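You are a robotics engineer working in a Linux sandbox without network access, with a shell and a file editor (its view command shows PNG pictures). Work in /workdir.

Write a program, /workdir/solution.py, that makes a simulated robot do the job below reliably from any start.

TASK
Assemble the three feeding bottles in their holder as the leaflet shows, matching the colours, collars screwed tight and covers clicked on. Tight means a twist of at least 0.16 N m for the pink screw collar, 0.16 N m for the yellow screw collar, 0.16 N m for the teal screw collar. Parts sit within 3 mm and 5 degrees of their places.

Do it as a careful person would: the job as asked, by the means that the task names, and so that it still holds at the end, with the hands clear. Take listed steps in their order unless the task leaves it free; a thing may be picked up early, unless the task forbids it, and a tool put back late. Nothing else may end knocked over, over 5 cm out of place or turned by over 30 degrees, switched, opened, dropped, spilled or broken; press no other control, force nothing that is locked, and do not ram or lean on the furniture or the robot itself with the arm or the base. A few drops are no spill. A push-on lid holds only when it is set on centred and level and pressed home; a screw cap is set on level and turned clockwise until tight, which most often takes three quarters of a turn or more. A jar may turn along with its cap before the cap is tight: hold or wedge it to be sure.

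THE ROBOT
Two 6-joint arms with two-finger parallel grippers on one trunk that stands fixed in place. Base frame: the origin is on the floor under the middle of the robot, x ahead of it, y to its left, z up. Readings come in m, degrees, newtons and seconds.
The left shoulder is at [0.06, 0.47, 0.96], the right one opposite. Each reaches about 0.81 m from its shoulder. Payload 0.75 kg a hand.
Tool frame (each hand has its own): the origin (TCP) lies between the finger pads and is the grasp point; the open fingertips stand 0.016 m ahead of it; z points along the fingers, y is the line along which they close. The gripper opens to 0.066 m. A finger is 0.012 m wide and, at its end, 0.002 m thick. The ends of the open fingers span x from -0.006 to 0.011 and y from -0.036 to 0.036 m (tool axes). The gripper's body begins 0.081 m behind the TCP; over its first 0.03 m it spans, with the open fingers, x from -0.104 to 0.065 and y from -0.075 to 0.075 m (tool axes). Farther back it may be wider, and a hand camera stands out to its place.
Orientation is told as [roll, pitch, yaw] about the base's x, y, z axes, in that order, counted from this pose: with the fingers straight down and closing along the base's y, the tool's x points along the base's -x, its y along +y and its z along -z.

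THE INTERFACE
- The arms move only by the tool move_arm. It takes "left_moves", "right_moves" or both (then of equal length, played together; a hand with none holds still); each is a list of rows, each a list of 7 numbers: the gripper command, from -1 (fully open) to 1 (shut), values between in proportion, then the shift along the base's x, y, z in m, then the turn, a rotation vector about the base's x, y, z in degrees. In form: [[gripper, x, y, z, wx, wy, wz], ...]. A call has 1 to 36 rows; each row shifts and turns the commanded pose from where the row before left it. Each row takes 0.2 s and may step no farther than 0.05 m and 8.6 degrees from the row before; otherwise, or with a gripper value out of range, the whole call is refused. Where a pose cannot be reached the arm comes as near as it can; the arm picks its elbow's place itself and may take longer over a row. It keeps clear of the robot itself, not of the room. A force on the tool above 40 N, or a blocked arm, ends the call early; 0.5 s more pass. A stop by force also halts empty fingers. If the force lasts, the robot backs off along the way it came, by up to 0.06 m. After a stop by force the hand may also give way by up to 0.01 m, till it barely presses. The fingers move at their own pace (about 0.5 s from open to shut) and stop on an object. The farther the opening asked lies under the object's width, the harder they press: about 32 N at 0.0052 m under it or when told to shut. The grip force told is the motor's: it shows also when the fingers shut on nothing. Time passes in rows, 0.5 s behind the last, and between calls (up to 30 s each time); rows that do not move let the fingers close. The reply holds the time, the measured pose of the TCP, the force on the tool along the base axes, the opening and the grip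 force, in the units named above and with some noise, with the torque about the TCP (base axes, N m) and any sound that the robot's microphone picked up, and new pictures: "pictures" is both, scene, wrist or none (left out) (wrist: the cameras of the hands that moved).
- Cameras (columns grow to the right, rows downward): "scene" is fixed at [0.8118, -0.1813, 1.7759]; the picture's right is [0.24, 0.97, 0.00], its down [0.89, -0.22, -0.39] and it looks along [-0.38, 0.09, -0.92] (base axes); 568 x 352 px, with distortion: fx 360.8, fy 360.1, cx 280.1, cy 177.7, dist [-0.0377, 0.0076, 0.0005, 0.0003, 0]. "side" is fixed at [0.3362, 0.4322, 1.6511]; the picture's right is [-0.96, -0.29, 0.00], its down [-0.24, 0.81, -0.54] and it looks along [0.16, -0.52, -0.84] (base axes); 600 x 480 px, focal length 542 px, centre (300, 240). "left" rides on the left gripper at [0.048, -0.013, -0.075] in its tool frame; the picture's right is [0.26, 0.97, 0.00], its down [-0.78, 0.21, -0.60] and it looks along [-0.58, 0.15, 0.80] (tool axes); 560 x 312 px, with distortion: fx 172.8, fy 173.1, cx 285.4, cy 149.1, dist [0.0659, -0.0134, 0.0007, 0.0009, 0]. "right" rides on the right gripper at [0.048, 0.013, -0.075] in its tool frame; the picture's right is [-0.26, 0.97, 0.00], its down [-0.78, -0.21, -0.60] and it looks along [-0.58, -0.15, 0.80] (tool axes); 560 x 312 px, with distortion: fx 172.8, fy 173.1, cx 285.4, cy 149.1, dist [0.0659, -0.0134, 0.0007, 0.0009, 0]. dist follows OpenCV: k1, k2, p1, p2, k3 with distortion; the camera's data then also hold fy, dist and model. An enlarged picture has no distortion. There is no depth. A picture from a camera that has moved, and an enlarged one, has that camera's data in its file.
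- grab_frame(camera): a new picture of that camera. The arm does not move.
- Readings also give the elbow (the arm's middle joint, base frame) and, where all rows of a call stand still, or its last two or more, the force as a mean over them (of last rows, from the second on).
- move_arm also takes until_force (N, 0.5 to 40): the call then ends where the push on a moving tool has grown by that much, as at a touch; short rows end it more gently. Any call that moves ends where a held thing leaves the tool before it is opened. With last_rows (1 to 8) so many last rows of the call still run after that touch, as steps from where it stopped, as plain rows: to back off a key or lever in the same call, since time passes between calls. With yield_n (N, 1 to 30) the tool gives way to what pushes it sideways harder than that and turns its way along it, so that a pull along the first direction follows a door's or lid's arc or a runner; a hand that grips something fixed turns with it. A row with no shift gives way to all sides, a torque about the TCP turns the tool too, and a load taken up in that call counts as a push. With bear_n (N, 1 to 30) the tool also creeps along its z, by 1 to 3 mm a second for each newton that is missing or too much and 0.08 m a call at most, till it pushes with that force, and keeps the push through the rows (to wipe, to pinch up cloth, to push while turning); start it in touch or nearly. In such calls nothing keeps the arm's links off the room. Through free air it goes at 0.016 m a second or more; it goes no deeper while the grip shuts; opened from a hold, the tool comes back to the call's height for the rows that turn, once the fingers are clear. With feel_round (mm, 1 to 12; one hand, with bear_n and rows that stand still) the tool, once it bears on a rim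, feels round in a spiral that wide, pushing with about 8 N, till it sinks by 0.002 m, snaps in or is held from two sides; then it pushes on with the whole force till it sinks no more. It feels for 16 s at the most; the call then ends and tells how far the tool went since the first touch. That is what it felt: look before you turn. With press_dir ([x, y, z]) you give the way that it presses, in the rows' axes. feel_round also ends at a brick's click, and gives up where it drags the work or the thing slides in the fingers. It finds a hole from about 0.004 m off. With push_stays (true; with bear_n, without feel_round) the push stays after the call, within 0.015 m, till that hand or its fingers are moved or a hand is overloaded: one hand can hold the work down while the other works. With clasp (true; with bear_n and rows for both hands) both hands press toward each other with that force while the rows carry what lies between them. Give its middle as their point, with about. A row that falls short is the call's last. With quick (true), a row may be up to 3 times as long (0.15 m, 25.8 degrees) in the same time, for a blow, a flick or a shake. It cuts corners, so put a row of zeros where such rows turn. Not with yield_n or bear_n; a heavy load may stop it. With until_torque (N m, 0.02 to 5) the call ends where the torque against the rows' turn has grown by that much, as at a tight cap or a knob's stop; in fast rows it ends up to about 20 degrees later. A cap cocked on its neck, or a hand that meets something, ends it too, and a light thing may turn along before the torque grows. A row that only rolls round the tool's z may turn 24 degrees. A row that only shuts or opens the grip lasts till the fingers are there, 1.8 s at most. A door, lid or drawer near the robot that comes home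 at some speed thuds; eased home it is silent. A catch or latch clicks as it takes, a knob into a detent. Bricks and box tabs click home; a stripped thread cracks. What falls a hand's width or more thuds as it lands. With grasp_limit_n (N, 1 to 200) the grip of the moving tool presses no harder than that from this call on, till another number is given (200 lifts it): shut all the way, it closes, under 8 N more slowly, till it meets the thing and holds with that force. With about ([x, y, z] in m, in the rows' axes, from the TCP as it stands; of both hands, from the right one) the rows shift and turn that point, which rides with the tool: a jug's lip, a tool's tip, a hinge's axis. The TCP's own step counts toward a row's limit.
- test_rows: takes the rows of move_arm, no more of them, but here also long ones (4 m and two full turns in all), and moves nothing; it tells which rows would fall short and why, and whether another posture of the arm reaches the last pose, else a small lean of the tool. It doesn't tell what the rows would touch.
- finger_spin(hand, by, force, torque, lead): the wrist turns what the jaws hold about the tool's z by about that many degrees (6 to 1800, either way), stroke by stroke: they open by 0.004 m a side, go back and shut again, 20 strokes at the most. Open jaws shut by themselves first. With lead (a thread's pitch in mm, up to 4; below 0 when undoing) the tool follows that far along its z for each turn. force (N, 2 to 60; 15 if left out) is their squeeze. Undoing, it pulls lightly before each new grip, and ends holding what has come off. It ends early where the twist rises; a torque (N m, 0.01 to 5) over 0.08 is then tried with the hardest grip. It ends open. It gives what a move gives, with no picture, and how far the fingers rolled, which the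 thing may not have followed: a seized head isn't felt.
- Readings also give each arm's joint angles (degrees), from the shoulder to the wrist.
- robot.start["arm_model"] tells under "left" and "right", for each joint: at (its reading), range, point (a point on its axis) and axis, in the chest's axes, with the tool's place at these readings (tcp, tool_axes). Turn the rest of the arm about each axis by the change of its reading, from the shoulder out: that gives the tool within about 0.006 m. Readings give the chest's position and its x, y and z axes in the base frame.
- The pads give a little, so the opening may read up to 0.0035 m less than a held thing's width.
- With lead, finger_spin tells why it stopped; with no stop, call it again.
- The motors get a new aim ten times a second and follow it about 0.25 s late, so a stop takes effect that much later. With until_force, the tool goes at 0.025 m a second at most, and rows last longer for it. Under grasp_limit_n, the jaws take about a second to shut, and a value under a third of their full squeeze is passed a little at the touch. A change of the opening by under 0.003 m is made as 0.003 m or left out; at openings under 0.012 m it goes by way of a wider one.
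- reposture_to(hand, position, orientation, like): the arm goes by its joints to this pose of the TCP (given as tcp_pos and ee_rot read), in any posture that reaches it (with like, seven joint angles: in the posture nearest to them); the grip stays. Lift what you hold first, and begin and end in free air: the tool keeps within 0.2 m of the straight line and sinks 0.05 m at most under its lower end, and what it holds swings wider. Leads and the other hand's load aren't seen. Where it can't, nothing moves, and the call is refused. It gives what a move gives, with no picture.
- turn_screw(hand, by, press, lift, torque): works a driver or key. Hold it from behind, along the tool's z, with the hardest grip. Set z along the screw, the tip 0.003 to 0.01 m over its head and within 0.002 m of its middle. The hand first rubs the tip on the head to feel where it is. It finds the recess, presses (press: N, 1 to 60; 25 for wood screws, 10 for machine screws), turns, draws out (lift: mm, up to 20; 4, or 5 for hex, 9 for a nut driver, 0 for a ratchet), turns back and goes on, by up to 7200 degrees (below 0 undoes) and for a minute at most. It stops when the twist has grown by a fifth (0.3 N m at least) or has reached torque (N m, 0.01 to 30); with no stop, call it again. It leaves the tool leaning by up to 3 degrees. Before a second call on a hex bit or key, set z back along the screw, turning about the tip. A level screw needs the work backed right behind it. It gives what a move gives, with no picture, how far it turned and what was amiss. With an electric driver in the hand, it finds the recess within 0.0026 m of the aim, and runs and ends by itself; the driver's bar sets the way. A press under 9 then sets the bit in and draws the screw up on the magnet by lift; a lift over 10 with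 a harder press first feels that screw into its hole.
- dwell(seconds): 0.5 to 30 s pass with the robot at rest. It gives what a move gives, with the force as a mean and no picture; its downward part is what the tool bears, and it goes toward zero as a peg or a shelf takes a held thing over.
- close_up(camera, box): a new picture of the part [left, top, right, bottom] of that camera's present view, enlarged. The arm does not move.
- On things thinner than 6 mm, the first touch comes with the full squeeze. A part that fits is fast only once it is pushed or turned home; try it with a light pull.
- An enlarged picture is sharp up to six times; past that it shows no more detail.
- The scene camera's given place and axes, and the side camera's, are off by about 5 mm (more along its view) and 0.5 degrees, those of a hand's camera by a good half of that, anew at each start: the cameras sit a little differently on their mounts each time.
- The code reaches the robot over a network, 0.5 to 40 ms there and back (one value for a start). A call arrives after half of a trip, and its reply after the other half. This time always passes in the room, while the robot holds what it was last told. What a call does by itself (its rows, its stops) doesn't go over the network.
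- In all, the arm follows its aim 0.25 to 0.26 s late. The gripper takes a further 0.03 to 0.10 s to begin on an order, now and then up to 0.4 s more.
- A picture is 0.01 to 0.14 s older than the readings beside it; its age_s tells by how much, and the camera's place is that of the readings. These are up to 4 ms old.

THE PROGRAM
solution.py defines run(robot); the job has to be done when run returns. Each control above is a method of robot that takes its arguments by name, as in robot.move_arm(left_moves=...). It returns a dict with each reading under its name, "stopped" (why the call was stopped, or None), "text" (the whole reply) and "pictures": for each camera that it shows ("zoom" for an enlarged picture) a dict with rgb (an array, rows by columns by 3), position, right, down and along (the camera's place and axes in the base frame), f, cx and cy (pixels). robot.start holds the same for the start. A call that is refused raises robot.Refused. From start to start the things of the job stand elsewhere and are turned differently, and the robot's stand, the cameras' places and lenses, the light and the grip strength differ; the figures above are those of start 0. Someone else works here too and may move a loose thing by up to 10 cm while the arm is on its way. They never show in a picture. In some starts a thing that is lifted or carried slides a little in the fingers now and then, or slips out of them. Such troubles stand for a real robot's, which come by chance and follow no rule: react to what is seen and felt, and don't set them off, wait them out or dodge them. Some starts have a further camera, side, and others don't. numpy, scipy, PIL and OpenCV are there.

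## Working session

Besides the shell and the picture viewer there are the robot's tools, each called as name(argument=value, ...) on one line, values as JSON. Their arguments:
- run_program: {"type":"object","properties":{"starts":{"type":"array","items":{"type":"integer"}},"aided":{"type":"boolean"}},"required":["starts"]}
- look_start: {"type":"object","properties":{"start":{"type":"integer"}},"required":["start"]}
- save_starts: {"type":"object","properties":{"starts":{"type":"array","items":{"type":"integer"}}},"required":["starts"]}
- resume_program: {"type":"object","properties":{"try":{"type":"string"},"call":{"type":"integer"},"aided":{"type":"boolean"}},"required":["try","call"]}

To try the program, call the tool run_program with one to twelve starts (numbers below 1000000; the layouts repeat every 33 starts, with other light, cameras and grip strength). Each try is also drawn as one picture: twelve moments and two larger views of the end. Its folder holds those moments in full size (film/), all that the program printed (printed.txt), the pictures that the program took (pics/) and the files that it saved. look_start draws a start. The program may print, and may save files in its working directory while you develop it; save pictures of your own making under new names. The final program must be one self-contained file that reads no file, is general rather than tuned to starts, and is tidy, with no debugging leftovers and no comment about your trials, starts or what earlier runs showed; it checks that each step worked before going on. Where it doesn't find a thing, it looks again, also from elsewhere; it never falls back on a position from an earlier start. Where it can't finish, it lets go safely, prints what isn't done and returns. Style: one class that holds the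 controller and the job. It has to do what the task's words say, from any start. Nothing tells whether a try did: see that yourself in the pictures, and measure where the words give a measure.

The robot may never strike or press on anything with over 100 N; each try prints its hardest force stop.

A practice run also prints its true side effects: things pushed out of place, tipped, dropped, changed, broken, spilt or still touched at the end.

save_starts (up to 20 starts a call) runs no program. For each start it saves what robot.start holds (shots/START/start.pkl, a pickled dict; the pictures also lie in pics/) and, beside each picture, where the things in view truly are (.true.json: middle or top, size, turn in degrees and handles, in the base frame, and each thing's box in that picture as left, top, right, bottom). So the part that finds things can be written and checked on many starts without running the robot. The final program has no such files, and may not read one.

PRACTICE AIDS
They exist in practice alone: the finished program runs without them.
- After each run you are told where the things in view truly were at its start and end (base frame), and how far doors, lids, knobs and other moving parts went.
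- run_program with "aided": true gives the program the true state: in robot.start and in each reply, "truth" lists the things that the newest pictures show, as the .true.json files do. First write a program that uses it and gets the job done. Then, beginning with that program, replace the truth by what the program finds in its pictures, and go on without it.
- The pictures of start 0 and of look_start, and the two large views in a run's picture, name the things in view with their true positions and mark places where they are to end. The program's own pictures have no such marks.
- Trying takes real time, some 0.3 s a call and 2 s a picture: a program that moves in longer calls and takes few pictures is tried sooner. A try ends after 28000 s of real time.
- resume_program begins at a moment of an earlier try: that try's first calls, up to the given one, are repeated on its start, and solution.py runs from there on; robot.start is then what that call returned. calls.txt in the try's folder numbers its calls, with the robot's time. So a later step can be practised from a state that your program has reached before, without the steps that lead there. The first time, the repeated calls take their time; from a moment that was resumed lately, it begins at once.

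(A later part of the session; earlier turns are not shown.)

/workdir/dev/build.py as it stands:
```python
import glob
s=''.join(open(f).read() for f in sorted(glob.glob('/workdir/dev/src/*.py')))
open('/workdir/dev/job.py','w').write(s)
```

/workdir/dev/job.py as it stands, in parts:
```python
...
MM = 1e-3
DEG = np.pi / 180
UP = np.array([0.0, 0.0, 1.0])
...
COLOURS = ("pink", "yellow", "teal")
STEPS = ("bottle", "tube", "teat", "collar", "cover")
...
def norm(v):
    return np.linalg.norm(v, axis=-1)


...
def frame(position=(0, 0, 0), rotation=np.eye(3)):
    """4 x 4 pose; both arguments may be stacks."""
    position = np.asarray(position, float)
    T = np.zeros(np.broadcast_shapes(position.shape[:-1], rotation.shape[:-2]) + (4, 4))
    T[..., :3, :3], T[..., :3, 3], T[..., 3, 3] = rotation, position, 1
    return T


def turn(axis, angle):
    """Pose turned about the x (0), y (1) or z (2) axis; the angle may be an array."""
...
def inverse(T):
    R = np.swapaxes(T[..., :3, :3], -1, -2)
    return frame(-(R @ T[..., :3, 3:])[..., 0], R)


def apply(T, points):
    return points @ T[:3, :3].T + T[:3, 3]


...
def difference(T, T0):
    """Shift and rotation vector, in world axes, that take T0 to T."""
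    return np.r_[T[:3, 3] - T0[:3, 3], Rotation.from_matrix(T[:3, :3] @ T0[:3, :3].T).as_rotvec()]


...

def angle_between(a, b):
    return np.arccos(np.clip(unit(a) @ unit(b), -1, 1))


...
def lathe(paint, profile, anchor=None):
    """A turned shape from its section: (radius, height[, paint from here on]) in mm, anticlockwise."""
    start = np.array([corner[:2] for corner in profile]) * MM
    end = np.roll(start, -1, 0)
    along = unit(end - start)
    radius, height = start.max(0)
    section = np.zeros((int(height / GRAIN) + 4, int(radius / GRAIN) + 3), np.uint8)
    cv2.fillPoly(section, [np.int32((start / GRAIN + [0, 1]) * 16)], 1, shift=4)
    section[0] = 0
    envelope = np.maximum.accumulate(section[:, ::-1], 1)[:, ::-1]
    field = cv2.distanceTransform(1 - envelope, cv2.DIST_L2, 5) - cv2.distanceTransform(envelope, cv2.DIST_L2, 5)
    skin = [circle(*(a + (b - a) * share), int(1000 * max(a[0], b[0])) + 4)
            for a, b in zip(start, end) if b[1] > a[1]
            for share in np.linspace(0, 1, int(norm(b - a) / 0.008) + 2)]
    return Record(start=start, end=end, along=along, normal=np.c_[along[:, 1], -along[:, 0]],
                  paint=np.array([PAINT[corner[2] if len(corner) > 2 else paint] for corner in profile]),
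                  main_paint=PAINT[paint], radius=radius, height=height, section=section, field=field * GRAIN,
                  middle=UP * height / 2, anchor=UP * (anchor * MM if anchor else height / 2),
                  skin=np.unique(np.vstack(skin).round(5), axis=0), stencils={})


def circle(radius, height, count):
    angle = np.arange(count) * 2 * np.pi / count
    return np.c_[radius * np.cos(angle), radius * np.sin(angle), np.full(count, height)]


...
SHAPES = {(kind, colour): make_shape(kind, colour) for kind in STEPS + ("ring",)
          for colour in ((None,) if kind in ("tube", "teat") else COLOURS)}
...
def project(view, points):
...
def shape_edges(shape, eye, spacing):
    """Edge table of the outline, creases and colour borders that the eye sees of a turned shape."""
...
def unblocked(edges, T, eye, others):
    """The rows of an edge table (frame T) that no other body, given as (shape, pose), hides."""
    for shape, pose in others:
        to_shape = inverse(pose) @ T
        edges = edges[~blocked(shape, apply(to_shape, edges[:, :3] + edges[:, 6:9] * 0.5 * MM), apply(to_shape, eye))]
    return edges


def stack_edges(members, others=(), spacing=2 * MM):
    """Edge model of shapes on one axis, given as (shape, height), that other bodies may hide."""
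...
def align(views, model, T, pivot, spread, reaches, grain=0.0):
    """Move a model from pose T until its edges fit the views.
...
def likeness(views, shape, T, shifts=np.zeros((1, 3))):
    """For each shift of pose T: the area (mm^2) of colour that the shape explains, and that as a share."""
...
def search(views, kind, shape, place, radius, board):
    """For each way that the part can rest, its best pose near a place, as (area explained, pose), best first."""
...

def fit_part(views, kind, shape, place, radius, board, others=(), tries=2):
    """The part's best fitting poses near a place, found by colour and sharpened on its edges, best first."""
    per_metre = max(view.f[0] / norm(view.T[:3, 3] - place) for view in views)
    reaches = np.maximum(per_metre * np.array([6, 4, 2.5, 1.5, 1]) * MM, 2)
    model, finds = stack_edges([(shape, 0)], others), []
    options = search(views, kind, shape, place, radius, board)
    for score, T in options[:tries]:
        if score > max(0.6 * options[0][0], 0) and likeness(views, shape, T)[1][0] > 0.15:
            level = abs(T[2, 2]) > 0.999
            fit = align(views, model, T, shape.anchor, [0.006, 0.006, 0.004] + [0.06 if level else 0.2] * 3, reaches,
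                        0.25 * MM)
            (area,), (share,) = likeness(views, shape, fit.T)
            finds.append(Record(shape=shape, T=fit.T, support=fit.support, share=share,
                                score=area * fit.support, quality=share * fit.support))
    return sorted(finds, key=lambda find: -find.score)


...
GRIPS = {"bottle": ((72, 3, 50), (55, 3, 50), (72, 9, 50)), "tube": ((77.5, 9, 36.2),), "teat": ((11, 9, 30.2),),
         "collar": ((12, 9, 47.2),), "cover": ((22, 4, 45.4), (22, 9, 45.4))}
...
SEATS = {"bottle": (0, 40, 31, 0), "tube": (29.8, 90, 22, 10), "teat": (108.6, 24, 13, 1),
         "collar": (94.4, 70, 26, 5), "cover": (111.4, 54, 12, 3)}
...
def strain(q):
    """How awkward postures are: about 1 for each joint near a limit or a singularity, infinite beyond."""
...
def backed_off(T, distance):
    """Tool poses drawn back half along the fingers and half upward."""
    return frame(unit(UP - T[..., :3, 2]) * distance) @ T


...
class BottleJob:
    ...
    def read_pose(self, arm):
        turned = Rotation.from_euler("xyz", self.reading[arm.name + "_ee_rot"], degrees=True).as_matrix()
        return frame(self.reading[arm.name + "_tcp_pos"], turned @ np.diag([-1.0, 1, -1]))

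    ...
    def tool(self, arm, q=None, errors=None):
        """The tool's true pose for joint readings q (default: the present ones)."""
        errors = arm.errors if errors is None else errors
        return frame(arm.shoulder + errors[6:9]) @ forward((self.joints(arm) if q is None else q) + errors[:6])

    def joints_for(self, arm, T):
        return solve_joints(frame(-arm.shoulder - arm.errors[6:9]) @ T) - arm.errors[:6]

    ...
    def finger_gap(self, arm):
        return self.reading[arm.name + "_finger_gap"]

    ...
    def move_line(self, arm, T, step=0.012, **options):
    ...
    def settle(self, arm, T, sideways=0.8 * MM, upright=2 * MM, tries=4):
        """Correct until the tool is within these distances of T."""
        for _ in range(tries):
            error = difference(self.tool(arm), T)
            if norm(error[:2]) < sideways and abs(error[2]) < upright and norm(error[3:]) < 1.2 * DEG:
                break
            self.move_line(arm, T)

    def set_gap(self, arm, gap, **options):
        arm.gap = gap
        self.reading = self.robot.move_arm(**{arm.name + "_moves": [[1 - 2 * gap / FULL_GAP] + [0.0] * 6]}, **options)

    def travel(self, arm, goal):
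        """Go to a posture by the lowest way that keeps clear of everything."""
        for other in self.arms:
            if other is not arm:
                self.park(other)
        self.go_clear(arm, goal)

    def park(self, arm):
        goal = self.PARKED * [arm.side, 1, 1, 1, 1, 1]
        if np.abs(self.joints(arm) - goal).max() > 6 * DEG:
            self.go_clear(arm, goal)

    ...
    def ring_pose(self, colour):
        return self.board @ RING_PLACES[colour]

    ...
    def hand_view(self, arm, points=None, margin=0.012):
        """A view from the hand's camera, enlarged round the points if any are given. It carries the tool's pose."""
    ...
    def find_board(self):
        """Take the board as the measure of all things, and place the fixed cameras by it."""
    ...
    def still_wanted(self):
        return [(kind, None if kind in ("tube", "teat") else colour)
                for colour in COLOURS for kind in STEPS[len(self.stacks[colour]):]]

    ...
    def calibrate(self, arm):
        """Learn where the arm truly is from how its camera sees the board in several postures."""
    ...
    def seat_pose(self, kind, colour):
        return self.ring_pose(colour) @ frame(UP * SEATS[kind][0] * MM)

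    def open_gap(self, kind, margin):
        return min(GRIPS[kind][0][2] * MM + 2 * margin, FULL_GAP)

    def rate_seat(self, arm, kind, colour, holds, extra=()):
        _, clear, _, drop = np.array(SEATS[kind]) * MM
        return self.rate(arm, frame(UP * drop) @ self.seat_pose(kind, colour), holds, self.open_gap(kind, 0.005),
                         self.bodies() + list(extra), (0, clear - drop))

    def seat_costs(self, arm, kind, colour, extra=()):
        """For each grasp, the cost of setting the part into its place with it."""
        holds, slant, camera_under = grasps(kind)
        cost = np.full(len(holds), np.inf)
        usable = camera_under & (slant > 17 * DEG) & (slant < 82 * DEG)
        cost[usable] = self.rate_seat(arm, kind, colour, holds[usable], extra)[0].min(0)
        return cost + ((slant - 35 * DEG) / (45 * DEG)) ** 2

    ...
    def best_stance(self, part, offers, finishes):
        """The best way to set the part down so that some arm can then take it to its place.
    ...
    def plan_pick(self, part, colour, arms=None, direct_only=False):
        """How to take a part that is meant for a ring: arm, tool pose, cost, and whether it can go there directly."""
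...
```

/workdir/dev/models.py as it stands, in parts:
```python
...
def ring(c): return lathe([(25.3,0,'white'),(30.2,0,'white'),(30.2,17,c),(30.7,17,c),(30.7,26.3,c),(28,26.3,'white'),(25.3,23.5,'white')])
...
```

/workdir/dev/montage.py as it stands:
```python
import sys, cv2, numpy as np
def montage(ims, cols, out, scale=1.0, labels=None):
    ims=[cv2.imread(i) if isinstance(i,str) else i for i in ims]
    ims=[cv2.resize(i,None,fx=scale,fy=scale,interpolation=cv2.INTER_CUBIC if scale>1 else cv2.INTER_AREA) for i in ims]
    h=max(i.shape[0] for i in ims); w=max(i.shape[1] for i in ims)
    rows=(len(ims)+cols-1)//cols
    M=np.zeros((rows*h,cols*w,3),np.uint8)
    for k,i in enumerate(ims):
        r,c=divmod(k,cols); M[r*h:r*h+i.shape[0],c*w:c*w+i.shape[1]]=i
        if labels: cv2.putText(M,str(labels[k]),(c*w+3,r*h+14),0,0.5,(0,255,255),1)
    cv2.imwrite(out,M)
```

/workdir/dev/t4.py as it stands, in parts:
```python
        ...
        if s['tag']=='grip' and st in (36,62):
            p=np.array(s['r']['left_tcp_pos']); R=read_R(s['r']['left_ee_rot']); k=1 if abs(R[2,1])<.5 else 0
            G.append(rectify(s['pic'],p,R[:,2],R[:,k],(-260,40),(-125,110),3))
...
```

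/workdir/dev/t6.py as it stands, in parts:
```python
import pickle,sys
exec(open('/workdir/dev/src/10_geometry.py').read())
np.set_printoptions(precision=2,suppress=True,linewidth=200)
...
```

```bash
cd /workdir && python - <<'E'
import re
p='dev/src/10_geometry.py'; s=open(p).read()
s=s.replace('''def angle_between(a, b):''','''def respun(T, like):
    """Pose T, turned about its own z to lie closest to another pose."""
    M = T[:3, :3].T @ like[:3, :3]
    return T @ turn(2, np.arctan2(M[1, 0] - M[0, 1], M[0, 0] + M[1, 1]))


def angle_between(a, b):''')
open(p,'w').write(s)
p='dev/src/40_vision.py'; s=open(p).read()
s=s.replace('''def fit_part(views, kind, shape, place, radius, board, others=(), tries=2):
    """The part's best fitting poses near a place, found by colour and sharpened on its edges, best first."""
    per_metre = max(view.f[0] / norm(view.T[:3, 3] - place) for view in views)
    reaches = np.maximum(per_metre * np.array([6, 4, 2.5, 1.5, 1]) * MM, 2)
    model, finds = stack_edges([(shape, 0)], others), []
    options = search(views, kind, shape, place, radius, board)
    for score, T in options[:tries]:
        if score > max(0.6 * options[0][0], 0) and likeness(views, shape, T)[1][0] > 0.15:
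            level = abs(T[2, 2]) > 0.999
            fit = align(views, model, T, shape.anchor, [0.006, 0.006, 0.004] + [0.06 if level else 0.2] * 3, reaches,
                        0.25 * MM)
            (area,), (share,) = likeness(views, shape, fit.T)
            finds.append(Record(shape=shape, T=fit.T, support=fit.support, share=share,
                                score=area * fit.support, quality=share * fit.support))
    return sorted(finds, key=lambda find: -find.score)
''','''def search_widths(views, place, widest):
    """Narrowing search widths in pixels, from so many mm down, for something at a place."""
    per_metre = max(view.f[0] / norm(view.T[:3, 3] - place) for view in views)
    return np.maximum(per_metre * MM * np.array([w for w in (9, 6, 4, 2.5, 1.5, 1) if w <= widest]), 2)


def sharpen(views, shape, T, spread, others=(), widest=6):
    """A part's pose fitted to its edges, with measures of how well edges and colours agree."""
    fit = align(views, stack_edges([(shape, 0)], others), T, shape.anchor, spread,
                search_widths(views, T[:3, 3], widest), 0.25 * MM)
    (area,), (share,) = likeness(views, shape, fit.T)
    return Record(shape=shape, T=fit.T, support=fit.support, share=share, score=area * fit.support,
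                  quality=share * fit.support)


def rest_spread(T):
    return [0.006, 0.006, 0.004] + [0.06 if abs(T[2, 2]) > 0.999 else 0.2] * 3


def fit_part(views, kind, shape, place, radius, board, others=(), tries=2):
    """The part's best fitting poses near a place, found by colour and sharpened on its edges, best first."""
    options = search(views, kind, shape, place, radius, board)
    finds = [sharpen(views, shape, T, rest_spread(T), others) for score, T in options[:tries]
             if score > max(0.6 * options[0][0], 0) and likeness(views, shape, T)[1][0] > 0.15]
    return sorted(finds, key=lambda find: -find.score)
''')
open(p,'w').write(s)
E
cat > dev/src/80_act.py <<'E'

    # ---- seeing single parts

    def neighbours(self, T, without=()):
        return [(shape, pose) for shape, pose in self.bodies(without) if norm(pose[:3, 3] - T[:3, 3]) < 0.18]

    def locate(self, arm, part, radius):
        """Look for a loose part within a distance of where it was last seen. Returns whether it is there."""
        view = self.hand_view(arm, apply(part.T, part.shape.skin), radius + 0.008)
        others = self.neighbours(part.T, [part])
        finds = [sharpen([view], part.shape, part.T, rest_spread(part.T), others, 6 if radius else 2.5)]
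        if radius:
            finds += fit_part([view], part.kind, part.shape, apply(part.T, part.shape.anchor), radius, self.board, others)
        best = max(finds, key=lambda find: find.score)
        self.note("locate", part.kind, view, [(part.shape, best.T)], part.T, best.share, best.support)
        if best.quality < 0.2:
            return False
        part.T = respun(best.T, part.T)
        return True

    def inspect(self, arm, view, widest, others=()):
        """Measure how the held part sits in the fingers. Returns whether it is to be seen there."""
        part = arm.held
        T = view.tool @ inverse(arm.grasp)
        find = sharpen([view], part.shape, T, [0.004] * 3 + [0.15] * 3, others, widest)
        self.note("inspect", part.kind, view, [(part.shape, find.T)], T, find.share, find.support)
        if find.quality < 0.2:
            return False
        arm.grasp = inverse(respun(find.T, T)) @ view.tool
        return True

    def stack_members(self, colour):
        return [(part.shape, SEATS[part.kind][0] * MM) for part in self.stacks[colour]]

    def sight_stack(self, view, colour, foot, others):
        """Where the foot of a bottle, or its empty ring, is in a view."""
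        members = self.stack_members(colour) or [(SHAPES["ring", colour], 0)]
        top = UP * max(height + shape.height for shape, height in members)
        fit = align([view], stack_edges(members, others), foot, top, [0.003] * 3 + [0.01] * 3,
                    search_widths([view], apply(foot, top), 4), 0.25 * MM)
        self.note("stack", colour, view, [(shape, fit.T @ frame(UP * height)) for shape, height in members], foot,
                  fit.count, fit.support)
        return respun(fit.T, foot) if fit.support > 0.3 else foot

    # ---- taking and setting down

    def hover_posture(self, arm, T, distance):
        """The posture that holds the tool as far back from T as it can be, up to a distance."""
        options = self.joints_for(arm, np.array([backed_off(T, share * distance) for share in (1, 0.8, 0.6, 0.4, 0)]))
        return options[np.argmax(np.isfinite(strain(options)))]

    def pick(self, part, colour):
        """Take a loose part that is meant for a ring. Returns the plan that it was taken by, or None."""
        plan = self.plan_pick(part, colour)
        for _ in range(4):
            if plan is None:
                raise RuntimeError(f"there is no way to take hold of a {part.kind}")
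            arm, expected = plan.arm, part.T
            self.note("plan", arm.name, plan.cost, plan.direct)
            arm.gap = self.open_gap(part.kind, 0.008)
            self.travel(arm, self.hover_posture(arm, plan.pose, 0.065))
            if not self.locate(arm, part, 0.012):
                return None
            change = difference(part.T @ frame(part.shape.anchor), expected @ frame(part.shape.anchor))
            if norm(change[:3]) < 0.004 and norm(change[3:]) < 5 * DEG:
                break
            plan = self.plan_pick(part, colour)
        else:
            return None
        hold = inverse(expected) @ plan.pose
        self.move_line(arm, backed_off(part.T @ hold, 0.025))
        if not self.locate(arm, part, 0):
            return None
        self.move_line(arm, part.T @ hold, 0.008)
        self.settle(arm, part.T @ hold, 1.2 * MM)
        self.set_gap(arm, 0, grasp_limit_n=self.CARRY_GRIP)
        self.note("gripped", self.finger_gap(arm), self.reading[arm.name + "_gripper_force"])
        if abs(self.finger_gap(arm) / MM + 1 - GRIPS[part.kind][0][2]) > 7:
            self.let_go(arm, part.kind)
            return None
        self.loose = [other for other in self.loose if other is not part]
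        arm.held, arm.grasp = part, inverse(part.T) @ self.tool(arm)
        self.move_line(arm, frame(UP * 0.03) @ self.tool(arm), 0.008)
        view = self.hand_view(arm, apply(self.held_pose(arm), part.shape.skin))
        if not self.inspect(arm, view, 6):
            raise RuntimeError("lost")
        return plan

    def held_pose(self, arm):
        return self.tool(arm) @ inverse(arm.grasp)

    def let_go(self, arm, kind):
        """Open the fingers and draw back."""
        self.set_gap(arm, self.open_gap(kind, 0.005))
        arm.held = None
        self.move_line(arm, self.tool(arm, self.hover_posture(arm, self.tool(arm), 0.04)), 0.01)

    def set_aside(self, arm, colour):
        """Put the held part down on the mat, so that it can be taken in a better way."""
        part = arm.held
        finishes = [(other, self.seat_costs(other, part.kind, colour)) for other in self.arms]
        stance = self.best_stance(part, [(arm, arm.grasp[None], np.zeros(1))], finishes)
        if stance is None:
            raise RuntimeError(f"there is no room to set down a {part.kind}")
        pose, rest = stance[3:]
        self.note("aside", stance[0], rest[:3, 3], rest[:3, 2])
        self.travel(arm, self.joints_for(arm, frame(UP * 0.03) @ pose))
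        self.move_line(arm, frame(UP * 0.008) @ pose, 0.008)
        self.move_line(arm, pose, 0.004)
        self.settle(arm, pose, 3 * MM, 1.5 * MM)
        part.T = rest
        self.loose.append(part)
        self.let_go(arm, part.kind)

    def seat(self, arm, colour):
        """Bring the held part to its place in a ring's stack. Returns whether the grasp allowed it."""
        part, foot = arm.held, self.ring_pose(colour)
        height, clear, line_up, drop = np.array(SEATS[part.kind]) * MM
        cost = self.rate_seat(arm, part.kind, colour, arm.grasp[None])[0][:, 0]
        self.note("seat cost", cost.min())
        if not np.isfinite(cost.min()):
            return False
        spin = self.TURNS[np.argmin(cost)]

        def pose(above):
            return frame(apply(foot, UP * height) + UP * above, self.board[:3, :3]) @ spin @ arm.grasp

        self.travel(arm, self.joints_for(arm, pose(clear)))
        for above in (line_up + 0.004, line_up, line_up):
            T = self.held_pose(arm)
            lower = apply(foot, circle(0.03, max(height + line_up - 0.05, 0), 12))
            view = self.hand_view(arm, np.vstack([apply(T, part.shape.skin), lower]), 0.006)
            if not self.inspect(arm, view, 4, self.neighbours(T)):
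                raise RuntimeError("lost")
            foot = self.sight_stack(view, colour, foot, [(part.shape, self.held_pose(arm))]
                                    + self.neighbours(foot, self.stacks[colour])[3:])
            self.move_line(arm, pose(above), 0.008)
            self.settle(arm, pose(above))
            self.note("lined", difference(self.tool(arm), pose(above)) / np.repeat([MM, DEG], 3))
        self.note("mark", "lined " + part.kind, Record(arm=arm.name, colour=colour, foot=foot, spin=spin))
        self.move_line(arm, pose(drop), 0.003)
        self.note("down", difference(self.tool(arm), pose(drop)) / np.repeat([MM, DEG], 3), self.reading[arm.name + "_ft_force"])
        part.T = self.seat_pose(part.kind, colour)
        self.stacks[colour].append(part)
        self.let_go(arm, part.kind)
        view = self.hand_view(arm, apply(part.T, part.shape.skin))
        find = sharpen([view], part.shape, foot @ frame(UP * height), [0.004] * 3 + [0.1] * 3, self.neighbours(foot, [part]))
        self.note("seated", part.kind, view, [(part.shape, find.T)], foot @ frame(UP * height), find.share, find.support)
        return True

    # ---- the job

    def fit(self, kind, colour):
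        """Get one part into its place."""
        for _ in range(6):
            options = [part for part in self.loose if part.kind == kind and part.colour in (None, colour)]
            plan = None
            if options:
                part = options[0]
                plan = self.pick(part, colour)
            if plan is None:
                self.survey()
            elif plan.direct and self.seat(plan.arm, colour):
                return
            else:
                self.set_aside(plan.arm, colour)
        raise RuntimeError(f"the {kind} of the {colour} bottle does not get into its place")

    def work(self):
        if self.board is None:
            for arm in self.arms:
                self.park(arm)
            self.find_board()
            self.survey()
            for arm in self.arms:
                self.calibrate(arm)
            self.note("mark", "calibrated")
        for index, kind in enumerate(STEPS):
            for colour in COLOURS:
                if len(self.stacks[colour]) == index:
                    self.fit(kind, colour)
                    self.note("mark", f"{kind} {colour}")
E
cat > dev/devjob.py <<'E'
import os
os.environ.setdefault('OMP_NUM_THREADS','1'); os.environ.setdefault('OPENBLAS_NUM_THREADS','1')
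import pickle, time, traceback, glob, shutil
from job import *
cv2.setNumThreads(1)
np.set_printoptions(precision=3,suppress=True,linewidth=200)
class Proxy:
    def __init__(s,robot): s.r=robot; s.start=robot.start; s.n=0; s.Refused=robot.Refused; s.truth=robot.start.get('truth'); s.log=open('calls.log','w',buffering=1)
    def __getattr__(s,name):
        f=getattr(s.r,name)
        def call(**k):
            s.n+=1; r=f(**k)
            if r.get('truth'): s.truth=r['truth']
            if 'time_s' in r and 'left_tcp_pos' in r:
                h='left' if 'left_moves' in k or k.get('hand')=='left' else 'right'
                rows=np.array(k.get(h+'_moves',[[0]*7]))
                print(s.n,name,h[0],len(rows),'g%.2f'%rows[-1,0],(rows.sum(0)[1:]*[1e3,1e3,1e3,1,1,1]).round(1),{a:b for a,b in k.items() if 'moves' not in a},'t',r['time_s'],(np.array(r[h+'_tcp_pos'])*1e3).round(1),r[h+'_ee_rot'],'F',np.round(r[h+'_ft_force'],1),'M',np.round(r[h+'_moment'],2),'gap %.1f'%(r[h+'_finger_gap']*1e3),'%.1f'%r[h+'_gripper_force'],r['stopped'] or '',extra(r['text']),file=s.log)
            return r
        return call
def extra(text):
    return ' | '.join(l for l in text.split('\n') if l.strip() and not l.startswith(('left_','right_','time_s','chest')))
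def overlay(view,bodies):
    im=np.ascontiguousarray(np.clip(view.rgb[:,:,::-1],0,255).astype(np.uint8))
    for shape,T in bodies:
        E=shape_edges(shape,apply(inverse(T),view.T[:3,3]),.002)
        E=unblocked(E,T,apply(inverse(T),view.T[:3,3]),[b for b in bodies if b[0] is not shape])
        for uv in np.clip(project(view,apply(T,E[:,:3])),-2000,4000): cv2.circle(im,tuple(np.int32(uv*16).tolist()),12,(0,0,255),-1,cv2.LINE_AA,4)
    return im
def name_of(shape): return next(k for k,v in SHAPES.items() if v is shape)
def fmt(w):
    if isinstance(w,np.ndarray): return str(w.round(3 if np.abs(w).max()<1 else 1))
    if isinstance(w,float): return '%.3f'%w
    return str(w)
class Pk(pickle.Pickler):
    def persistent_id(s,o):
        if isinstance(o,Record) and hasattr(o,'stencils'): return name_of(o)
class Upk(pickle.Unpickler):
    def persistent_load(s,k): return SHAPES[k]
def load(path): return Upk(open(path,'rb')).load()
class Dev(BottleJob):
    def __init__(s,robot,resume=None):
        s.out=open('log.txt','w',buffering=1); os.makedirs('v',exist_ok=True); os.makedirs('ck',exist_ok=True); s.t0=time.time()
        p=Proxy(robot)
        if resume:
            s.__dict__.update(load(resume)); s.robot=p; s.reading=dict(s.reading,**robot.start); p.n=int(os.path.basename(resume).split('_')[0])
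        else: super().__init__(p)
    def true_offset(s):
        return np.zeros(3)
    def note(s,*w):
        head='%4d %5.0f '%(s.robot.n,s.reading['time_s'])
        if w[0]=='mark':
            s.mark=w[2] if len(w)>2 else None
            with open('ck/%d_%s.pkl'%(s.robot.n,w[1].replace(' ','_')),'wb') as f: Pk(f).dump({k:v for k,v in s.__dict__.items() if k not in('robot','out','t0')})
            print(head,'=====',w[1],'real %.0f cpu %.0f'%(time.time()-s.t0,time.process_time()),file=s.out); return
        if len(w)>2 and isinstance(w[2],Record) and hasattr(w[2],'rgb'):
            view,bodies,prior=w[2:5]; base='v/%04d_%s_%s'%(s.robot.n,w[0],w[1])
            cv2.imwrite(base+'.jpg',overlay(view,bodies))
            pic=dict(view.picture); pic['rgb']=cv2.imencode('.png',pic['rgb'])[1]
            arm=min(s.arms,key=lambda a:norm(s.tool(a)[:3,3]-view.tool[:3,3]))
            with open(base+'.pkl','wb') as f: Pk(f).dump(dict(picture=pic,T=view.T,tool=view.tool,gain=arm.gain,arm=arm.name,bodies=bodies,prior=prior,board=s.board,all=s.bodies(),truth=s.robot.truth))
            shape,T=bodies[0]; a=frame(shape.anchor if w[0]!='stack' else UP*.1*(name_of(shape)[0]!='ring'))
            d=difference(respun(T,prior)@a,prior@a)/np.repeat([MM,DEG],3); more=''
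            if w[0]=='inspect':
                G=inverse(view.tool)@T; more='in hand %s axis %s'%((apply(G,UP*GRIPS[w[1]][0][0]*MM)*1e3).round(1),G[:3,2].round(3))
            else: more='at %s tilt %.1f'%((apply(inverse(s.board)@T,shape.anchor*(w[0]=='locate'))*1e3).round(1),np.degrees(np.arccos(T[2,2])))
            print(head,w[0],w[1],'d',d.round(1),*['%.2f'%x for x in w[5:]],more,file=s.out); return
        print(head,*map(fmt,w),file=s.out)
    def survey(s):
        views=super().survey()
        for k,v in enumerate(views): cv2.imwrite('v/%04d_survey%d.jpg'%(s.robot.n,k),overlay(v,[(p.shape,p.T) for p in s.loose]))
        with open('v/%04d_survey.pkl'%s.robot.n,'wb') as f: Pk(f).dump(dict(views=[Record(**dict(vars(v),rgb=v.rgb.clip(0,255).astype(np.uint8),code=None,seen=v.seen.astype(np.float16))) for v in views],board=s.board,leaflet=s.leaflet,wanted=s.still_wanted(),truth=s.robot.start.get('truth')))
        s.note('survey',len(s.loose),'of',len(s.still_wanted()),' '.join('%s%s:t%.0f/q%.2f'%((p.colour or '')[:1],p.kind[:3],np.degrees(np.arccos(p.T[2,2])),p.quality) for p in s.loose))
        return views
def main(robot,f,resume=None,cls=Dev):
    j=cls(robot,resume)
    try: f(j)
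    except Exception: traceback.print_exc(file=j.out); print(traceback.format_exc()[-300:])
    j.note('end real %.0f cpu %.0f'%(time.time()-j.t0,time.process_time()))
E
cat > solution.py <<'E'
import sys; sys.path.insert(0,'/workdir/dev')
from devjob import *
def run(robot): main(robot,lambda j:j.work())
E
python dev/build.py && cd dev && python -c "
from devjob import *
L=pickle.load(open('v/layouts.pkl','rb'))
for i in range(33):
    B,Lf,P=L[i]; print(i,'B%.3f,%.3f'%(B[0,3],B[1,3]),' '.join('%s%.0f'%(k[0][:3],np.degrees(np.arccos(T[2,2]))) for k,T in P if T[2,2]<.99 and k[0]!='tube'),'| tubes',' '.join('%.0f'%np.degrees(np.arccos(T[2,2])) for k,T in P if k[0]=='tube'))
"
```

```text
0 B0.535,-0.095 tea111 cov20 | tubes 79 44 79
1 B0.435,-0.095 cov91 | tubes 79 79 0
2 B0.435,0.055 bot90 tea26 | tubes 79 79 79
3 B0.435,-0.045 bot90 tea112 col19 | tubes 88 79 79
4 B0.535,-0.095 bot90 tea23 tea111 | tubes 79 79 79
5 B0.435,-0.095 bot90 bot90 col19 cov91 | tubes 79 88 79
6 B0.435,-0.045 tea29 col19 | tubes 79 77 0
7 B0.585,-0.045  | tubes 79 79 79
8 B0.485,-0.045  | tubes 79 79 0
9 B0.535,-0.095 bot90 cov91 | tubes 79 79 72
10 B0.435,-0.045 tea23 bot90 cov19 col24 | tubes 79 79 79
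11 B0.485,0.005  | tubes 88 70 0
12 B0.485,-0.045 tea111 | tubes 88 88 79
13 B0.535,-0.045 tea111 bot90 tea111 cov21 | tubes 88 79 79
14 B0.485,-0.045 bot90 col24 | tubes 79 0 79
15 B0.485,0.005 col19 | tubes 79 79 0
16 B0.435,0.005  | tubes 79 79 79
17 B0.485,0.055 tea23 | tubes 79 79 79
18 B0.585,-0.045 tea111 bot90 | tubes 79 88 72
19 B0.435,0.055 col19 | tubes 79 78 70
20 B0.485,0.005 bot90 cov16 | tubes 0 79 79
21 B0.435,0.005 bot90 | tubes 0 79 79
22 B0.435,-0.095 cov91 col18 | tubes 79 79 79
23 B0.485,-0.045 cov91 | tubes 79 79 79
24 B0.435,-0.095 bot90 | tubes 88 0 79
25 B0.435,0.055 bot90 | tubes 79 79 79
26 B0.485,0.055 bot90 | tubes 79 0 79
27 B0.485,0.005 col20 | tubes 79 70 79
28 B0.485,0.055 bot90 tea112 | tubes 73 79 79
29 B0.485,-0.045 cov19 | tubes 6 79 88
30 B0.435,0.055 col24 col19 cov21 | tubes 79 79 79
31 B0.485,-0.095 tea112 | tubes 79 76 79
32 B0.435,0.055 tea111 | tubes 79 88 79
```

run_program(starts=[49,41,40,44], aided=true)

```text
start 49: the program ran to its end; ended at 250 s after 180 calls; force stops 0; side effects: feed vent1 is still touched; picture: runs/009_start49/film.png
truly, at the start (base frame, m): pink feeding bottle middle [0.331, -0.045, 0.805], turned 28.0 degrees; blue vent tube middle [0.326, 0.182, 0.764], turned -131.0 degrees; silicone teat middle [0.543, -0.155, 0.773], turned -111.0 degrees; yellow feeding bottle middle [0.29, 0.254, 0.805], turned -173.0 degrees; blue vent tube middle [0.481, 0.246, 0.764], turned 176.0 degrees; silicone teat middle [0.299, -0.181, 0.773], turned 100.0 degrees; teal feeding bottle middle [0.423, 0.331, 0.805], turned 83.0 degrees; blue vent tube middle [0.425, 0.173, 0.764], turned 180.0 degrees; silicone teat middle [0.563, -0.342, 0.773], turned 24.0 degrees; pink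 screw collar middle [0.389, -0.244, 0.763], turned -159.0 degrees; pink teat cover middle [0.545, -0.24, 0.776], turned -90.0 degrees; yellow screw collar middle [0.46, -0.163, 0.763], turned -90.0 degrees; yellow teat cover middle [0.29, -0.304, 0.776], turned 74.0 degrees; teal screw collar middle [0.335, 0.068, 0.763], turned 67.0 degrees; teal teat cover middle [0.448, -0.333, 0.776], turned -176.0 degrees; bottle work board middle [0.435, 0.005, 0.767], turned -90.0 degrees
truly, at the end (base frame, m): pink feeding bottle middle [0.46, 0.085, 0.814], turned 26.0 degrees; blue vent tube middle [0.461, 0.005, 0.857], turned 100.0 degrees; silicone teat middle [0.543, -0.155, 0.773], turned -111.0 degrees; yellow feeding bottle middle [0.46, 0.004, 0.814], turned 98.0 degrees; blue vent tube middle [0.347, 0.285, 0.764], turned 175.0 degrees; silicone teat middle [0.299, -0.181, 0.773], turned 100.0 degrees; teal feeding bottle middle [0.46, -0.075, 0.814], turned -13.0 degrees; blue vent tube middle [0.461, 0.085, 0.834], turned 71.0 degrees; silicone teat middle [0.563, -0.342, 0.773], turned 24.0 degrees; pink screw collar middle [0.389, -0.244, 0.763], turned -159.0 degrees; pink teat cover middle [0.545, -0.24, 0.776], turned -90.0 degrees; yellow screw collar middle [0.46, -0.163, 0.763], turned -90.0 degrees; yellow teat cover middle [0.29, -0.304, 0.776], turned 74.0 degrees; teal screw collar middle [0.335, 0.068, 0.763], turned 67.0 degrees; teal teat cover middle [0.448, -0.333, 0.776], turned -176.0 degrees; bottle holder middle [0.46, 0.005, 0.768], turned -90.0 degrees
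.fit(kind, colour)
    ~~~~~~~~^^^^^^^^^^^^^^
  File "/workdir/dev/job.py", line 1479, in fit
    elif plan.direct and self.seat(plan.arm, colour):
                         ~~~~~~~~~^^^^^^^^^^^^^^^^^^
  File "/workdir/dev/job.py", line 1450, in seat
    raise RuntimeError("lost")
RuntimeError: lost

start 41: the program ran to its end; ended at 226 s after 174 calls; force stops 0; side effects: feed vent2 is still touched; picture: runs/009_start41/film.png
truly, at the start (base frame, m): pink feeding bottle middle [0.49, 0.123, 0.805], turned -72.0 degrees; blue vent tube middle [0.374, 0.247, 0.764], turned -96.0 degrees; silicone teat middle [0.337, -0.267, 0.773], turned -149.0 degrees; yellow feeding bottle middle [0.362, 0.152, 0.805], turned -144.0 degrees; blue vent tube middle [0.514, 0.234, 0.764], turned -99.0 degrees; silicone teat middle [0.424, -0.2, 0.773], turned -150.0 degrees; teal feeding bottle middle [0.386, -0.021, 0.805], turned -16.0 degrees; blue vent tube middle [0.654, 0.254, 0.783], turned 33.0 degrees; silicone teat middle [0.627, -0.394, 0.773], turned -126.0 degrees; pink screw collar middle [0.51, -0.367, 0.763], turned -90.0 degrees; pink teat cover middle [0.595, -0.29, 0.776], turned -90.0 degrees; yellow screw collar middle [0.599, -0.208, 0.763], turned -140.0 degrees; yellow teat cover middle [0.425, -0.275, 0.776], turned 134.0 degrees; teal screw collar middle [0.531, -0.297, 0.763], turned 100.0 degrees; teal teat cover middle [0.349, -0.35, 0.776], turned 99.0 degrees; bottle work board middle [0.485, -0.045, 0.767], turned -90.0 degrees
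truly, at the end (base frame, m): pink feeding bottle middle [0.509, 0.035, 0.814], turned -103.0 degrees; blue vent tube middle [0.374, 0.247, 0.764], turned -96.0 degrees; silicone teat middle [0.337, -0.267, 0.773], turned -149.0 degrees; yellow feeding bottle middle [0.509, -0.044, 0.814], turned -144.0 degrees; blue vent tube middle [0.505, -0.047, 0.85], turned 44.0 degrees; silicone teat middle [0.424, -0.2, 0.773], turned -150.0 degrees; teal feeding bottle middle [0.51, -0.125, 0.814], turned -55.0 degrees; blue vent tube middle [0.508, 0.035, 0.834], turned -13.0 degrees; silicone teat middle [0.627, -0.394, 0.773], turned -126.0 degrees; pink screw collar middle [0.51, -0.367, 0.763], turned -90.0 degrees; pink teat cover middle [0.595, -0.29, 0.776], turned -90.0 degrees; yellow screw collar middle [0.599, -0.208, 0.763], turned -140.0 degrees; yellow teat cover middle [0.425, -0.275, 0.776], turned 134.0 degrees; teal screw collar middle [0.531, -0.297, 0.763], turned 100.0 degrees; teal teat cover middle [0.349, -0.35, 0.776], turned 99.0 degrees; bottle holder middle [0.509, -0.045, 0.768], turned -90.0 degrees
.fit(kind, colour)
    ~~~~~~~~^^^^^^^^^^^^^^
  File "/workdir/dev/job.py", line 1479, in fit
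    elif plan.direct and self.seat(plan.arm, colour):
                         ~~~~~~~~~^^^^^^^^^^^^^^^^^^
  File "/workdir/dev/job.py", line 1450, in seat
    raise RuntimeError("lost")
RuntimeError: lost

start 40: the program ran to its end; ended at 245 s after 173 calls; force stops 0; side effects: feed vent2 is still touched; picture: runs/009_start40/film.png
truly, at the start (base frame, m): pink feeding bottle middle [0.508, 0.29, 0.805], turned -23.0 degrees; blue vent tube middle [0.61, 0.226, 0.764], turned 123.0 degrees; silicone teat middle [0.494, -0.206, 0.773], turned -81.0 degrees; yellow feeding bottle middle [0.451, 0.175, 0.805], turned 46.0 degrees; blue vent tube middle [0.453, 0.055, 0.764], turned -157.0 degrees; silicone teat middle [0.635, -0.214, 0.773], turned -90.0 degrees; teal feeding bottle middle [0.598, 0.297, 0.805], turned 176.0 degrees; blue vent tube middle [0.719, 0.272, 0.764], turned -146.0 degrees; silicone teat middle [0.678, -0.351, 0.773], turned -157.0 degrees; pink screw collar middle [0.462, -0.37, 0.763], turned 84.0 degrees; pink teat cover middle [0.722, -0.26, 0.776], turned 34.0 degrees; yellow screw collar middle [0.476, -0.023, 0.763], turned 130.0 degrees; yellow teat cover middle [0.445, -0.291, 0.776], turned 159.0 degrees; teal screw collar middle [0.461, -0.12, 0.763], turned 116.0 degrees; teal teat cover middle [0.614, -0.286, 0.776], turned -93.0 degrees; bottle holder middle [0.61, -0.045, 0.768], turned -90.0 degrees
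truly, at the end (base frame, m): pink feeding bottle middle [0.609, 0.035, 0.814], turned 7.0 degrees; blue vent tube middle [0.61, 0.228, 0.764], turned 123.0 degrees; silicone teat middle [0.494, -0.206, 0.773], turned -81.0 degrees; yellow feeding bottle middle [0.609, -0.044, 0.814], turned 81.0 degrees; blue vent tube middle [0.61, 0.037, 0.854], turned 37.0 degrees; silicone teat middle [0.635, -0.214, 0.773], turned -90.0 degrees; teal feeding bottle middle [0.61, -0.125, 0.814], turned 168.0 degrees; blue vent tube middle [0.717, 0.272, 0.764], turned -146.0 degrees; silicone teat middle [0.678, -0.351, 0.773], turned -157.0 degrees; pink screw collar middle [0.462, -0.37, 0.763], turned 84.0 degrees; pink teat cover middle [0.722, -0.26, 0.776], turned 34.0 degrees; yellow screw collar middle [0.476, -0.023, 0.763], turned 130.0 degrees; yellow teat cover middle [0.445, -0.291, 0.776], turned 159.0 degrees; teal screw collar middle [0.461, -0.12, 0.763], turned 116.0 degrees; teal teat cover middle [0.614, -0.286, 0.776], turned -93.0 degrees; bottle holder middle [0.61, -0.045, 0.768], turned -90.0 degrees
.fit(kind, colour)
    ~~~~~~~~^^^^^^^^^^^^^^
  File "/workdir/dev/job.py", line 1479, in fit
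    elif plan.direct and self.seat(plan.arm, colour):
                         ~~~~~~~~~^^^^^^^^^^^^^^^^^^
  File "/workdir/dev/job.py", line 1450, in seat
    raise RuntimeError("lost")
RuntimeError: lost

start 44: the program ran to its end; ended at 226 s after 180 calls; force stops 0; side effects: feed vent1 is still touched; picture: runs/009_start44/film.png
truly, at the start (base frame, m): pink feeding bottle middle [0.519, 0.234, 0.805], turned 28.0 degrees; blue vent tube middle [0.361, 0.34, 0.757], turned 153.0 degrees; silicone teat middle [0.337, -0.215, 0.773], turned 26.0 degrees; yellow feeding bottle middle [0.448, 0.338, 0.805], turned -152.0 degrees; blue vent tube middle [0.326, 0.226, 0.758], turned 118.0 degrees; silicone teat middle [0.602, -0.328, 0.773], turned 174.0 degrees; teal feeding bottle middle [0.594, 0.341, 0.805], turned -106.0 degrees; blue vent tube middle [0.521, 0.364, 0.783], turned -148.0 degrees; silicone teat middle [0.432, -0.177, 0.773], turned -128.0 degrees; pink screw collar middle [0.632, -0.16, 0.763], turned -85.0 degrees; pink teat cover middle [0.524, -0.162, 0.776], turned -176.0 degrees; yellow screw collar middle [0.376, -0.086, 0.763], turned 157.0 degrees; yellow teat cover middle [0.53, -0.285, 0.776], turned -38.0 degrees; teal screw collar middle [0.363, -0.286, 0.763], turned 43.0 degrees; teal teat cover middle [0.612, -0.239, 0.776], turned 25.0 degrees; bottle holder middle [0.51, 0.005, 0.768], turned -90.0 degrees
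truly, at the end (base frame, m): pink feeding bottle middle [0.509, 0.086, 0.814], turned 50.0 degrees; blue vent tube middle [0.511, 0.004, 0.856], turned 58.0 degrees; silicone teat middle [0.337, -0.215, 0.773], turned 26.0 degrees; yellow feeding bottle middle [0.509, 0.005, 0.814], turned -87.0 degrees; blue vent tube middle [0.326, 0.225, 0.758], turned 119.0 degrees; silicone teat middle [0.602, -0.328, 0.773], turned 174.0 degrees; teal feeding bottle middle [0.51, -0.074, 0.814], turned -180.0 degrees; blue vent tube middle [0.509, 0.085, 0.834], turned -140.0 degrees; silicone teat middle [0.432, -0.177, 0.773], turned -128.0 degrees; pink screw collar middle [0.632, -0.16, 0.763], turned -85.0 degrees; pink teat cover middle [0.524, -0.162, 0.776], turned -176.0 degrees; yellow screw collar middle [0.376, -0.086, 0.763], turned 157.0 degrees; yellow teat cover middle [0.53, -0.285, 0.776], turned -38.0 degrees; teal screw collar middle [0.363, -0.286, 0.763], turned 43.0 degrees; teal teat cover middle [0.612, -0.239, 0.776], turned 25.0 degrees; bottle holder middle [0.51, 0.005, 0.768], turned -90.0 degrees
.fit(kind, colour)
    ~~~~~~~~^^^^^^^^^^^^^^
  File "/workdir/dev/job.py", line 1479, in fit
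    elif plan.direct and self.seat(plan.arm, colour):
                         ~~~~~~~~~^^^^^^^^^^^^^^^^^^
  File "/workdir/dev/job.py", line 1450, in seat
    raise RuntimeError("lost")
RuntimeError: lost
```

```bash
cd /workdir/runs/009_start49 && grep -v "^ *File\|^    " log.txt | cut -c1-170 | awk 'NR<45 || NR>88'
```

```text
   3     8  board scene 0.491 392
   4     8  board side 0.718 597
  14     8  survey 15 of 15 pcov:t0/q0.86 tcov:t0/q0.72 tub:t80/q0.75 tcol:t0/q0.71 ycov:t0/q0.63 tub:t79/q0.71 ycol:t0/q0.64 tub:t79/q0.65 ybot:t0/q0.43 pcol:t0/q0.57 tb
  16    30  sighting left 393 0.628 [ 5.2 -3.6 -4.9  0.1 -1.9 -0.8]
  18    32  sighting left 373 0.600 [ 0.1  1.3  0.5 -0.   0.2  0. ]
  20    36  sighting left 394 0.674 [-1.9  2.5 -1.9  0.3 -0.2 -0.5]
  22    41  sighting left 399 0.652 [ 0.2  0.1 -1.1 -0.2 -0.   0.1]
  24    43  sighting left 377 0.623 [ 0.162 -0.145 -0.417 -0.062  0.258 -0.05 ]
  26    45  sighting left 398 0.593 [ 0.291 -0.504 -0.123 -0.121 -0.081 -0.019]
  28    49  sighting left 413 0.657 [-0.443  0.435  0.945  0.109  0.115  0.219]
  31    59  sighting right 387 0.585 [-0.1 -1.8  4.5  2.6  0.5  1.5]
  33    62  sighting right 386 0.630 [ 1.8 -4.1 -1.6  0.3 -0.3  0.2]
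  35    66  sighting right 384 0.662 [ 0.915 -0.809 -0.543 -0.061 -0.319 -0.015]
  37    70  sighting right 381 0.631 [-0.7 -0.6 -2.1 -0.1 -0.2 -0.1]
  39    73  sighting right 368 0.625 [-2.2 -0.1 -1.3 -0.1  0.  -0. ]
  41    74  sighting right 387 0.580 [-0.8  2.2  0.5 -0.2 -0.  -0.2]
  43    78  sighting right 397 0.637 [ 0.2  1.2  0.7 -0.   0.2 -0.3]
  43    78  ===== calibrated real 124 cpu 25
  43    78  plan left 0.077 True
  46    91  locate bottle d [-1.7  1.1  1.2 -0.7 -0.6  0. ] 0.46 0.82 at [-106.3  -48.8   54.5] tilt 1.2
  48    92  locate bottle d [-0.4  0.3  0.3 -0.2 -0.4  0. ] 0.52 0.72 at [-106.7  -48.5   54.8] tilt 1.6
  52    97  gripped 0.049 14.900
  54    98  inspect bottle d [-0.3 -1.1 -0.4  1.6 -2.1  0.1] 0.59 0.89 in hand [-0.1 -0.6 11. ] axis [-0.428 -0.039 -0.903]
  54    98  seat cost 0.024
  56   101  inspect bottle d [-0.1  0.1  0.   0.   0.1 -0. ] 0.65 0.82 in hand [-0.  -0.6 10.9] axis [-0.429 -0.039 -0.902]
  56   101  stack pink d [-1.4  0.3 -0.8  0.   0.   0. ] 92.00 0.85 at [23.6 80.3  5.2] tilt 0.0
  58   102  lined [ 0.   0.2 -1.6  0.3 -0.2 -0.1]
  59   102  inspect bottle d [ 0.  -0.  -0.1 -0.   0.   0. ] 0.62 0.84 in hand [-0.  -0.6 11. ] axis [-0.429 -0.038 -0.902]
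  59   102  stack pink d [ 0.3  0.   0.   0.  -0.  -0. ] 123.00 0.90 at [23.9 80.3  5.3] tilt 0.0
  60   103  lined [-0.589 -0.18  -0.609  0.163 -0.174 -0.277]
  61   103  inspect bottle d [ 0.   0.1  0.1 -0.1  0.  -0. ] 0.60 0.83 in hand [-0.  -0.5 10.9] axis [-0.428 -0.037 -0.903]
  61   103  stack pink d [-0.1 -0.  -0.   0.  -0.  -0. ] 139.00 0.90 at [23.8 80.2  5.2] tilt 0.1
  62   104  lined [-0.4  0.5 -1.8 -0.1  0.4  0.2]
  62   104  ===== lined bottle real 160 cpu 26
  63   107  down [ 0.2 -0.7  4.3 -0.3 -0.2  0.2] [0.4, 0.7, 5.0]
  66   109  seated bottle d [ 0.2 -0.3  0.6  1.1  1.   0. ] 0.43 0.83 at [23.  81.   5.9] tilt 1.6
  66   109  ===== bottle pink real 174 cpu 26
  66   109  plan left 0.355 True
  68   114  locate bottle d [ 0.4 -0.8 -2.1 -0.1  0.1 -0. ] 0.32 0.75 at [-145.1  249.    50.9] tilt 0.3
  70   115  locate bottle d [ 0.4 -1.1  0.1  0.3 -0.7  0. ] 0.44 0.80 at [-144.7  248.    51. ] tilt 0.7
  74   120  gripped 0.049 12.300
  76   121  inspect bottle d [ 1.  -0.7 -0.2  0.5  0.9  0. ] 0.59 0.75 in hand [ 0.3 -0.1 11.1] axis [-0.356 -0.019 -0.934]
  76   121  seat cost 0.024
  78   127  inspect bottle d [ 0.   0.1  0.6 -0.4 -0.6  0. ] 0.55 0.88 in hand [ 0.4 -0.2 10.5] axis [-0.345 -0.025 -0.938]
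 143   200  stack pink d [-0.5 -0.   0.3  0.   0.  -0. ] 156.00 0.77 at [22.5 79.5  9.8] tilt 0.1
 145   201  lined [-0.406  0.574 -0.128  0.105  0.307  0.147]
 145   201  ===== lined tube real 361 cpu 28
 146   202  down [-0.878 -0.852 -0.239  0.237  0.232 -0.169] [0.8, -1.1, 3.0]
 149   205  seated tube d [ 0.3 -0.3  1.1  0.1  0.2 -0. ] 0.39 0.70 at [22.6 79.4 40.8] tilt 0.2
 149   205  ===== tube pink real 371 cpu 28
 149   205  plan left 6.217 False
 151   210  locate tube d [-0.4 -1.5  0.7  0.6 -0.1  0.3] 0.93 0.91 at [ 48.9 271.9  18.4] tilt 78.6
 153   211  locate tube d [ 0.2 -0.  -0.2 -0.  -0.   0.1] 0.83 0.93 at [ 49.2 271.9  18.2] tilt 78.7
 157   216  gripped 0.035 13.800
 159   217  inspect tube d [ 1.5  0.4  0.9 -0.3  0.1 -0.3] 0.67 0.95 in hand [ 1.2 -0.2  9.6] axis [0.983 0.011 0.181]
 159   217  aside 1.165 [0.347 0.242 0.752] [0.17  0.967 0.191]
 164   225  plan left 4.462 True
 166   229  locate tube d [ 0.6 -2.1  2.2 -0.  -0.1  0.3] 0.90 0.95 at [-134.3  195.1   20. ] tilt 78.9
 168   231  locate tube d [ 1.2  0.2 -1.6 -0.3 -0.4  0.1] 0.92 0.99 at [-133.2  195.3   18.4] tilt 79.4
 170   234  gripped 0.035 13.900
 172   235  inspect tube d [ 1.7  0.  -0.2 -0.1 -0.  -0.3] 0.86 0.90 in hand [ 2.4 -0.4  8.1] axis [-0.965 -0.002 -0.261]
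 172   235  seat cost 0.477
 175   245  inspect tube d [ 0.5  0.4  0.2 -0.2  0.1  0. ] 0.31 0.97 in hand [ 2.1 -0.1  8.6] axis [-0.966  0.    -0.259]
 175   245  stack yellow d [0. 0. 0. 0. 0. 0.] 0.00 0.00 at [25.  0.  6.] tilt 0.0
 179   250  lined [ 0.103 -0.57  -0.803 -0.017 -0.265 -0.166]
 180   250  inspect tube d [-0.1 -0.  -0.  -0.2 -0.  -0. ] 0.05 0.73 in hand [ 2.1 -0.1  8.5] axis [-0.966  0.004 -0.259]
Traceback (most recent call last):
RuntimeError: lost
 180   250  end real 460 cpu 30
```

```bash
cd /workdir/runs/009_start49 && python - <<'E'
import sys,glob; sys.path.insert(0,'/workdir/dev')
from montage import montage
F=sorted(glob.glob('v/*.jpg')); F=[f for f in F if 'survey' not in f]
S=F[:3]+[F[4],F[8],F[9]]+F[-12:][::2][:5]+[F[-1]]
montage(S,3,'/workdir/dev/v/m1.png',.9,[f[2:-4] for f in S])
E
```

```text
(no output)
```

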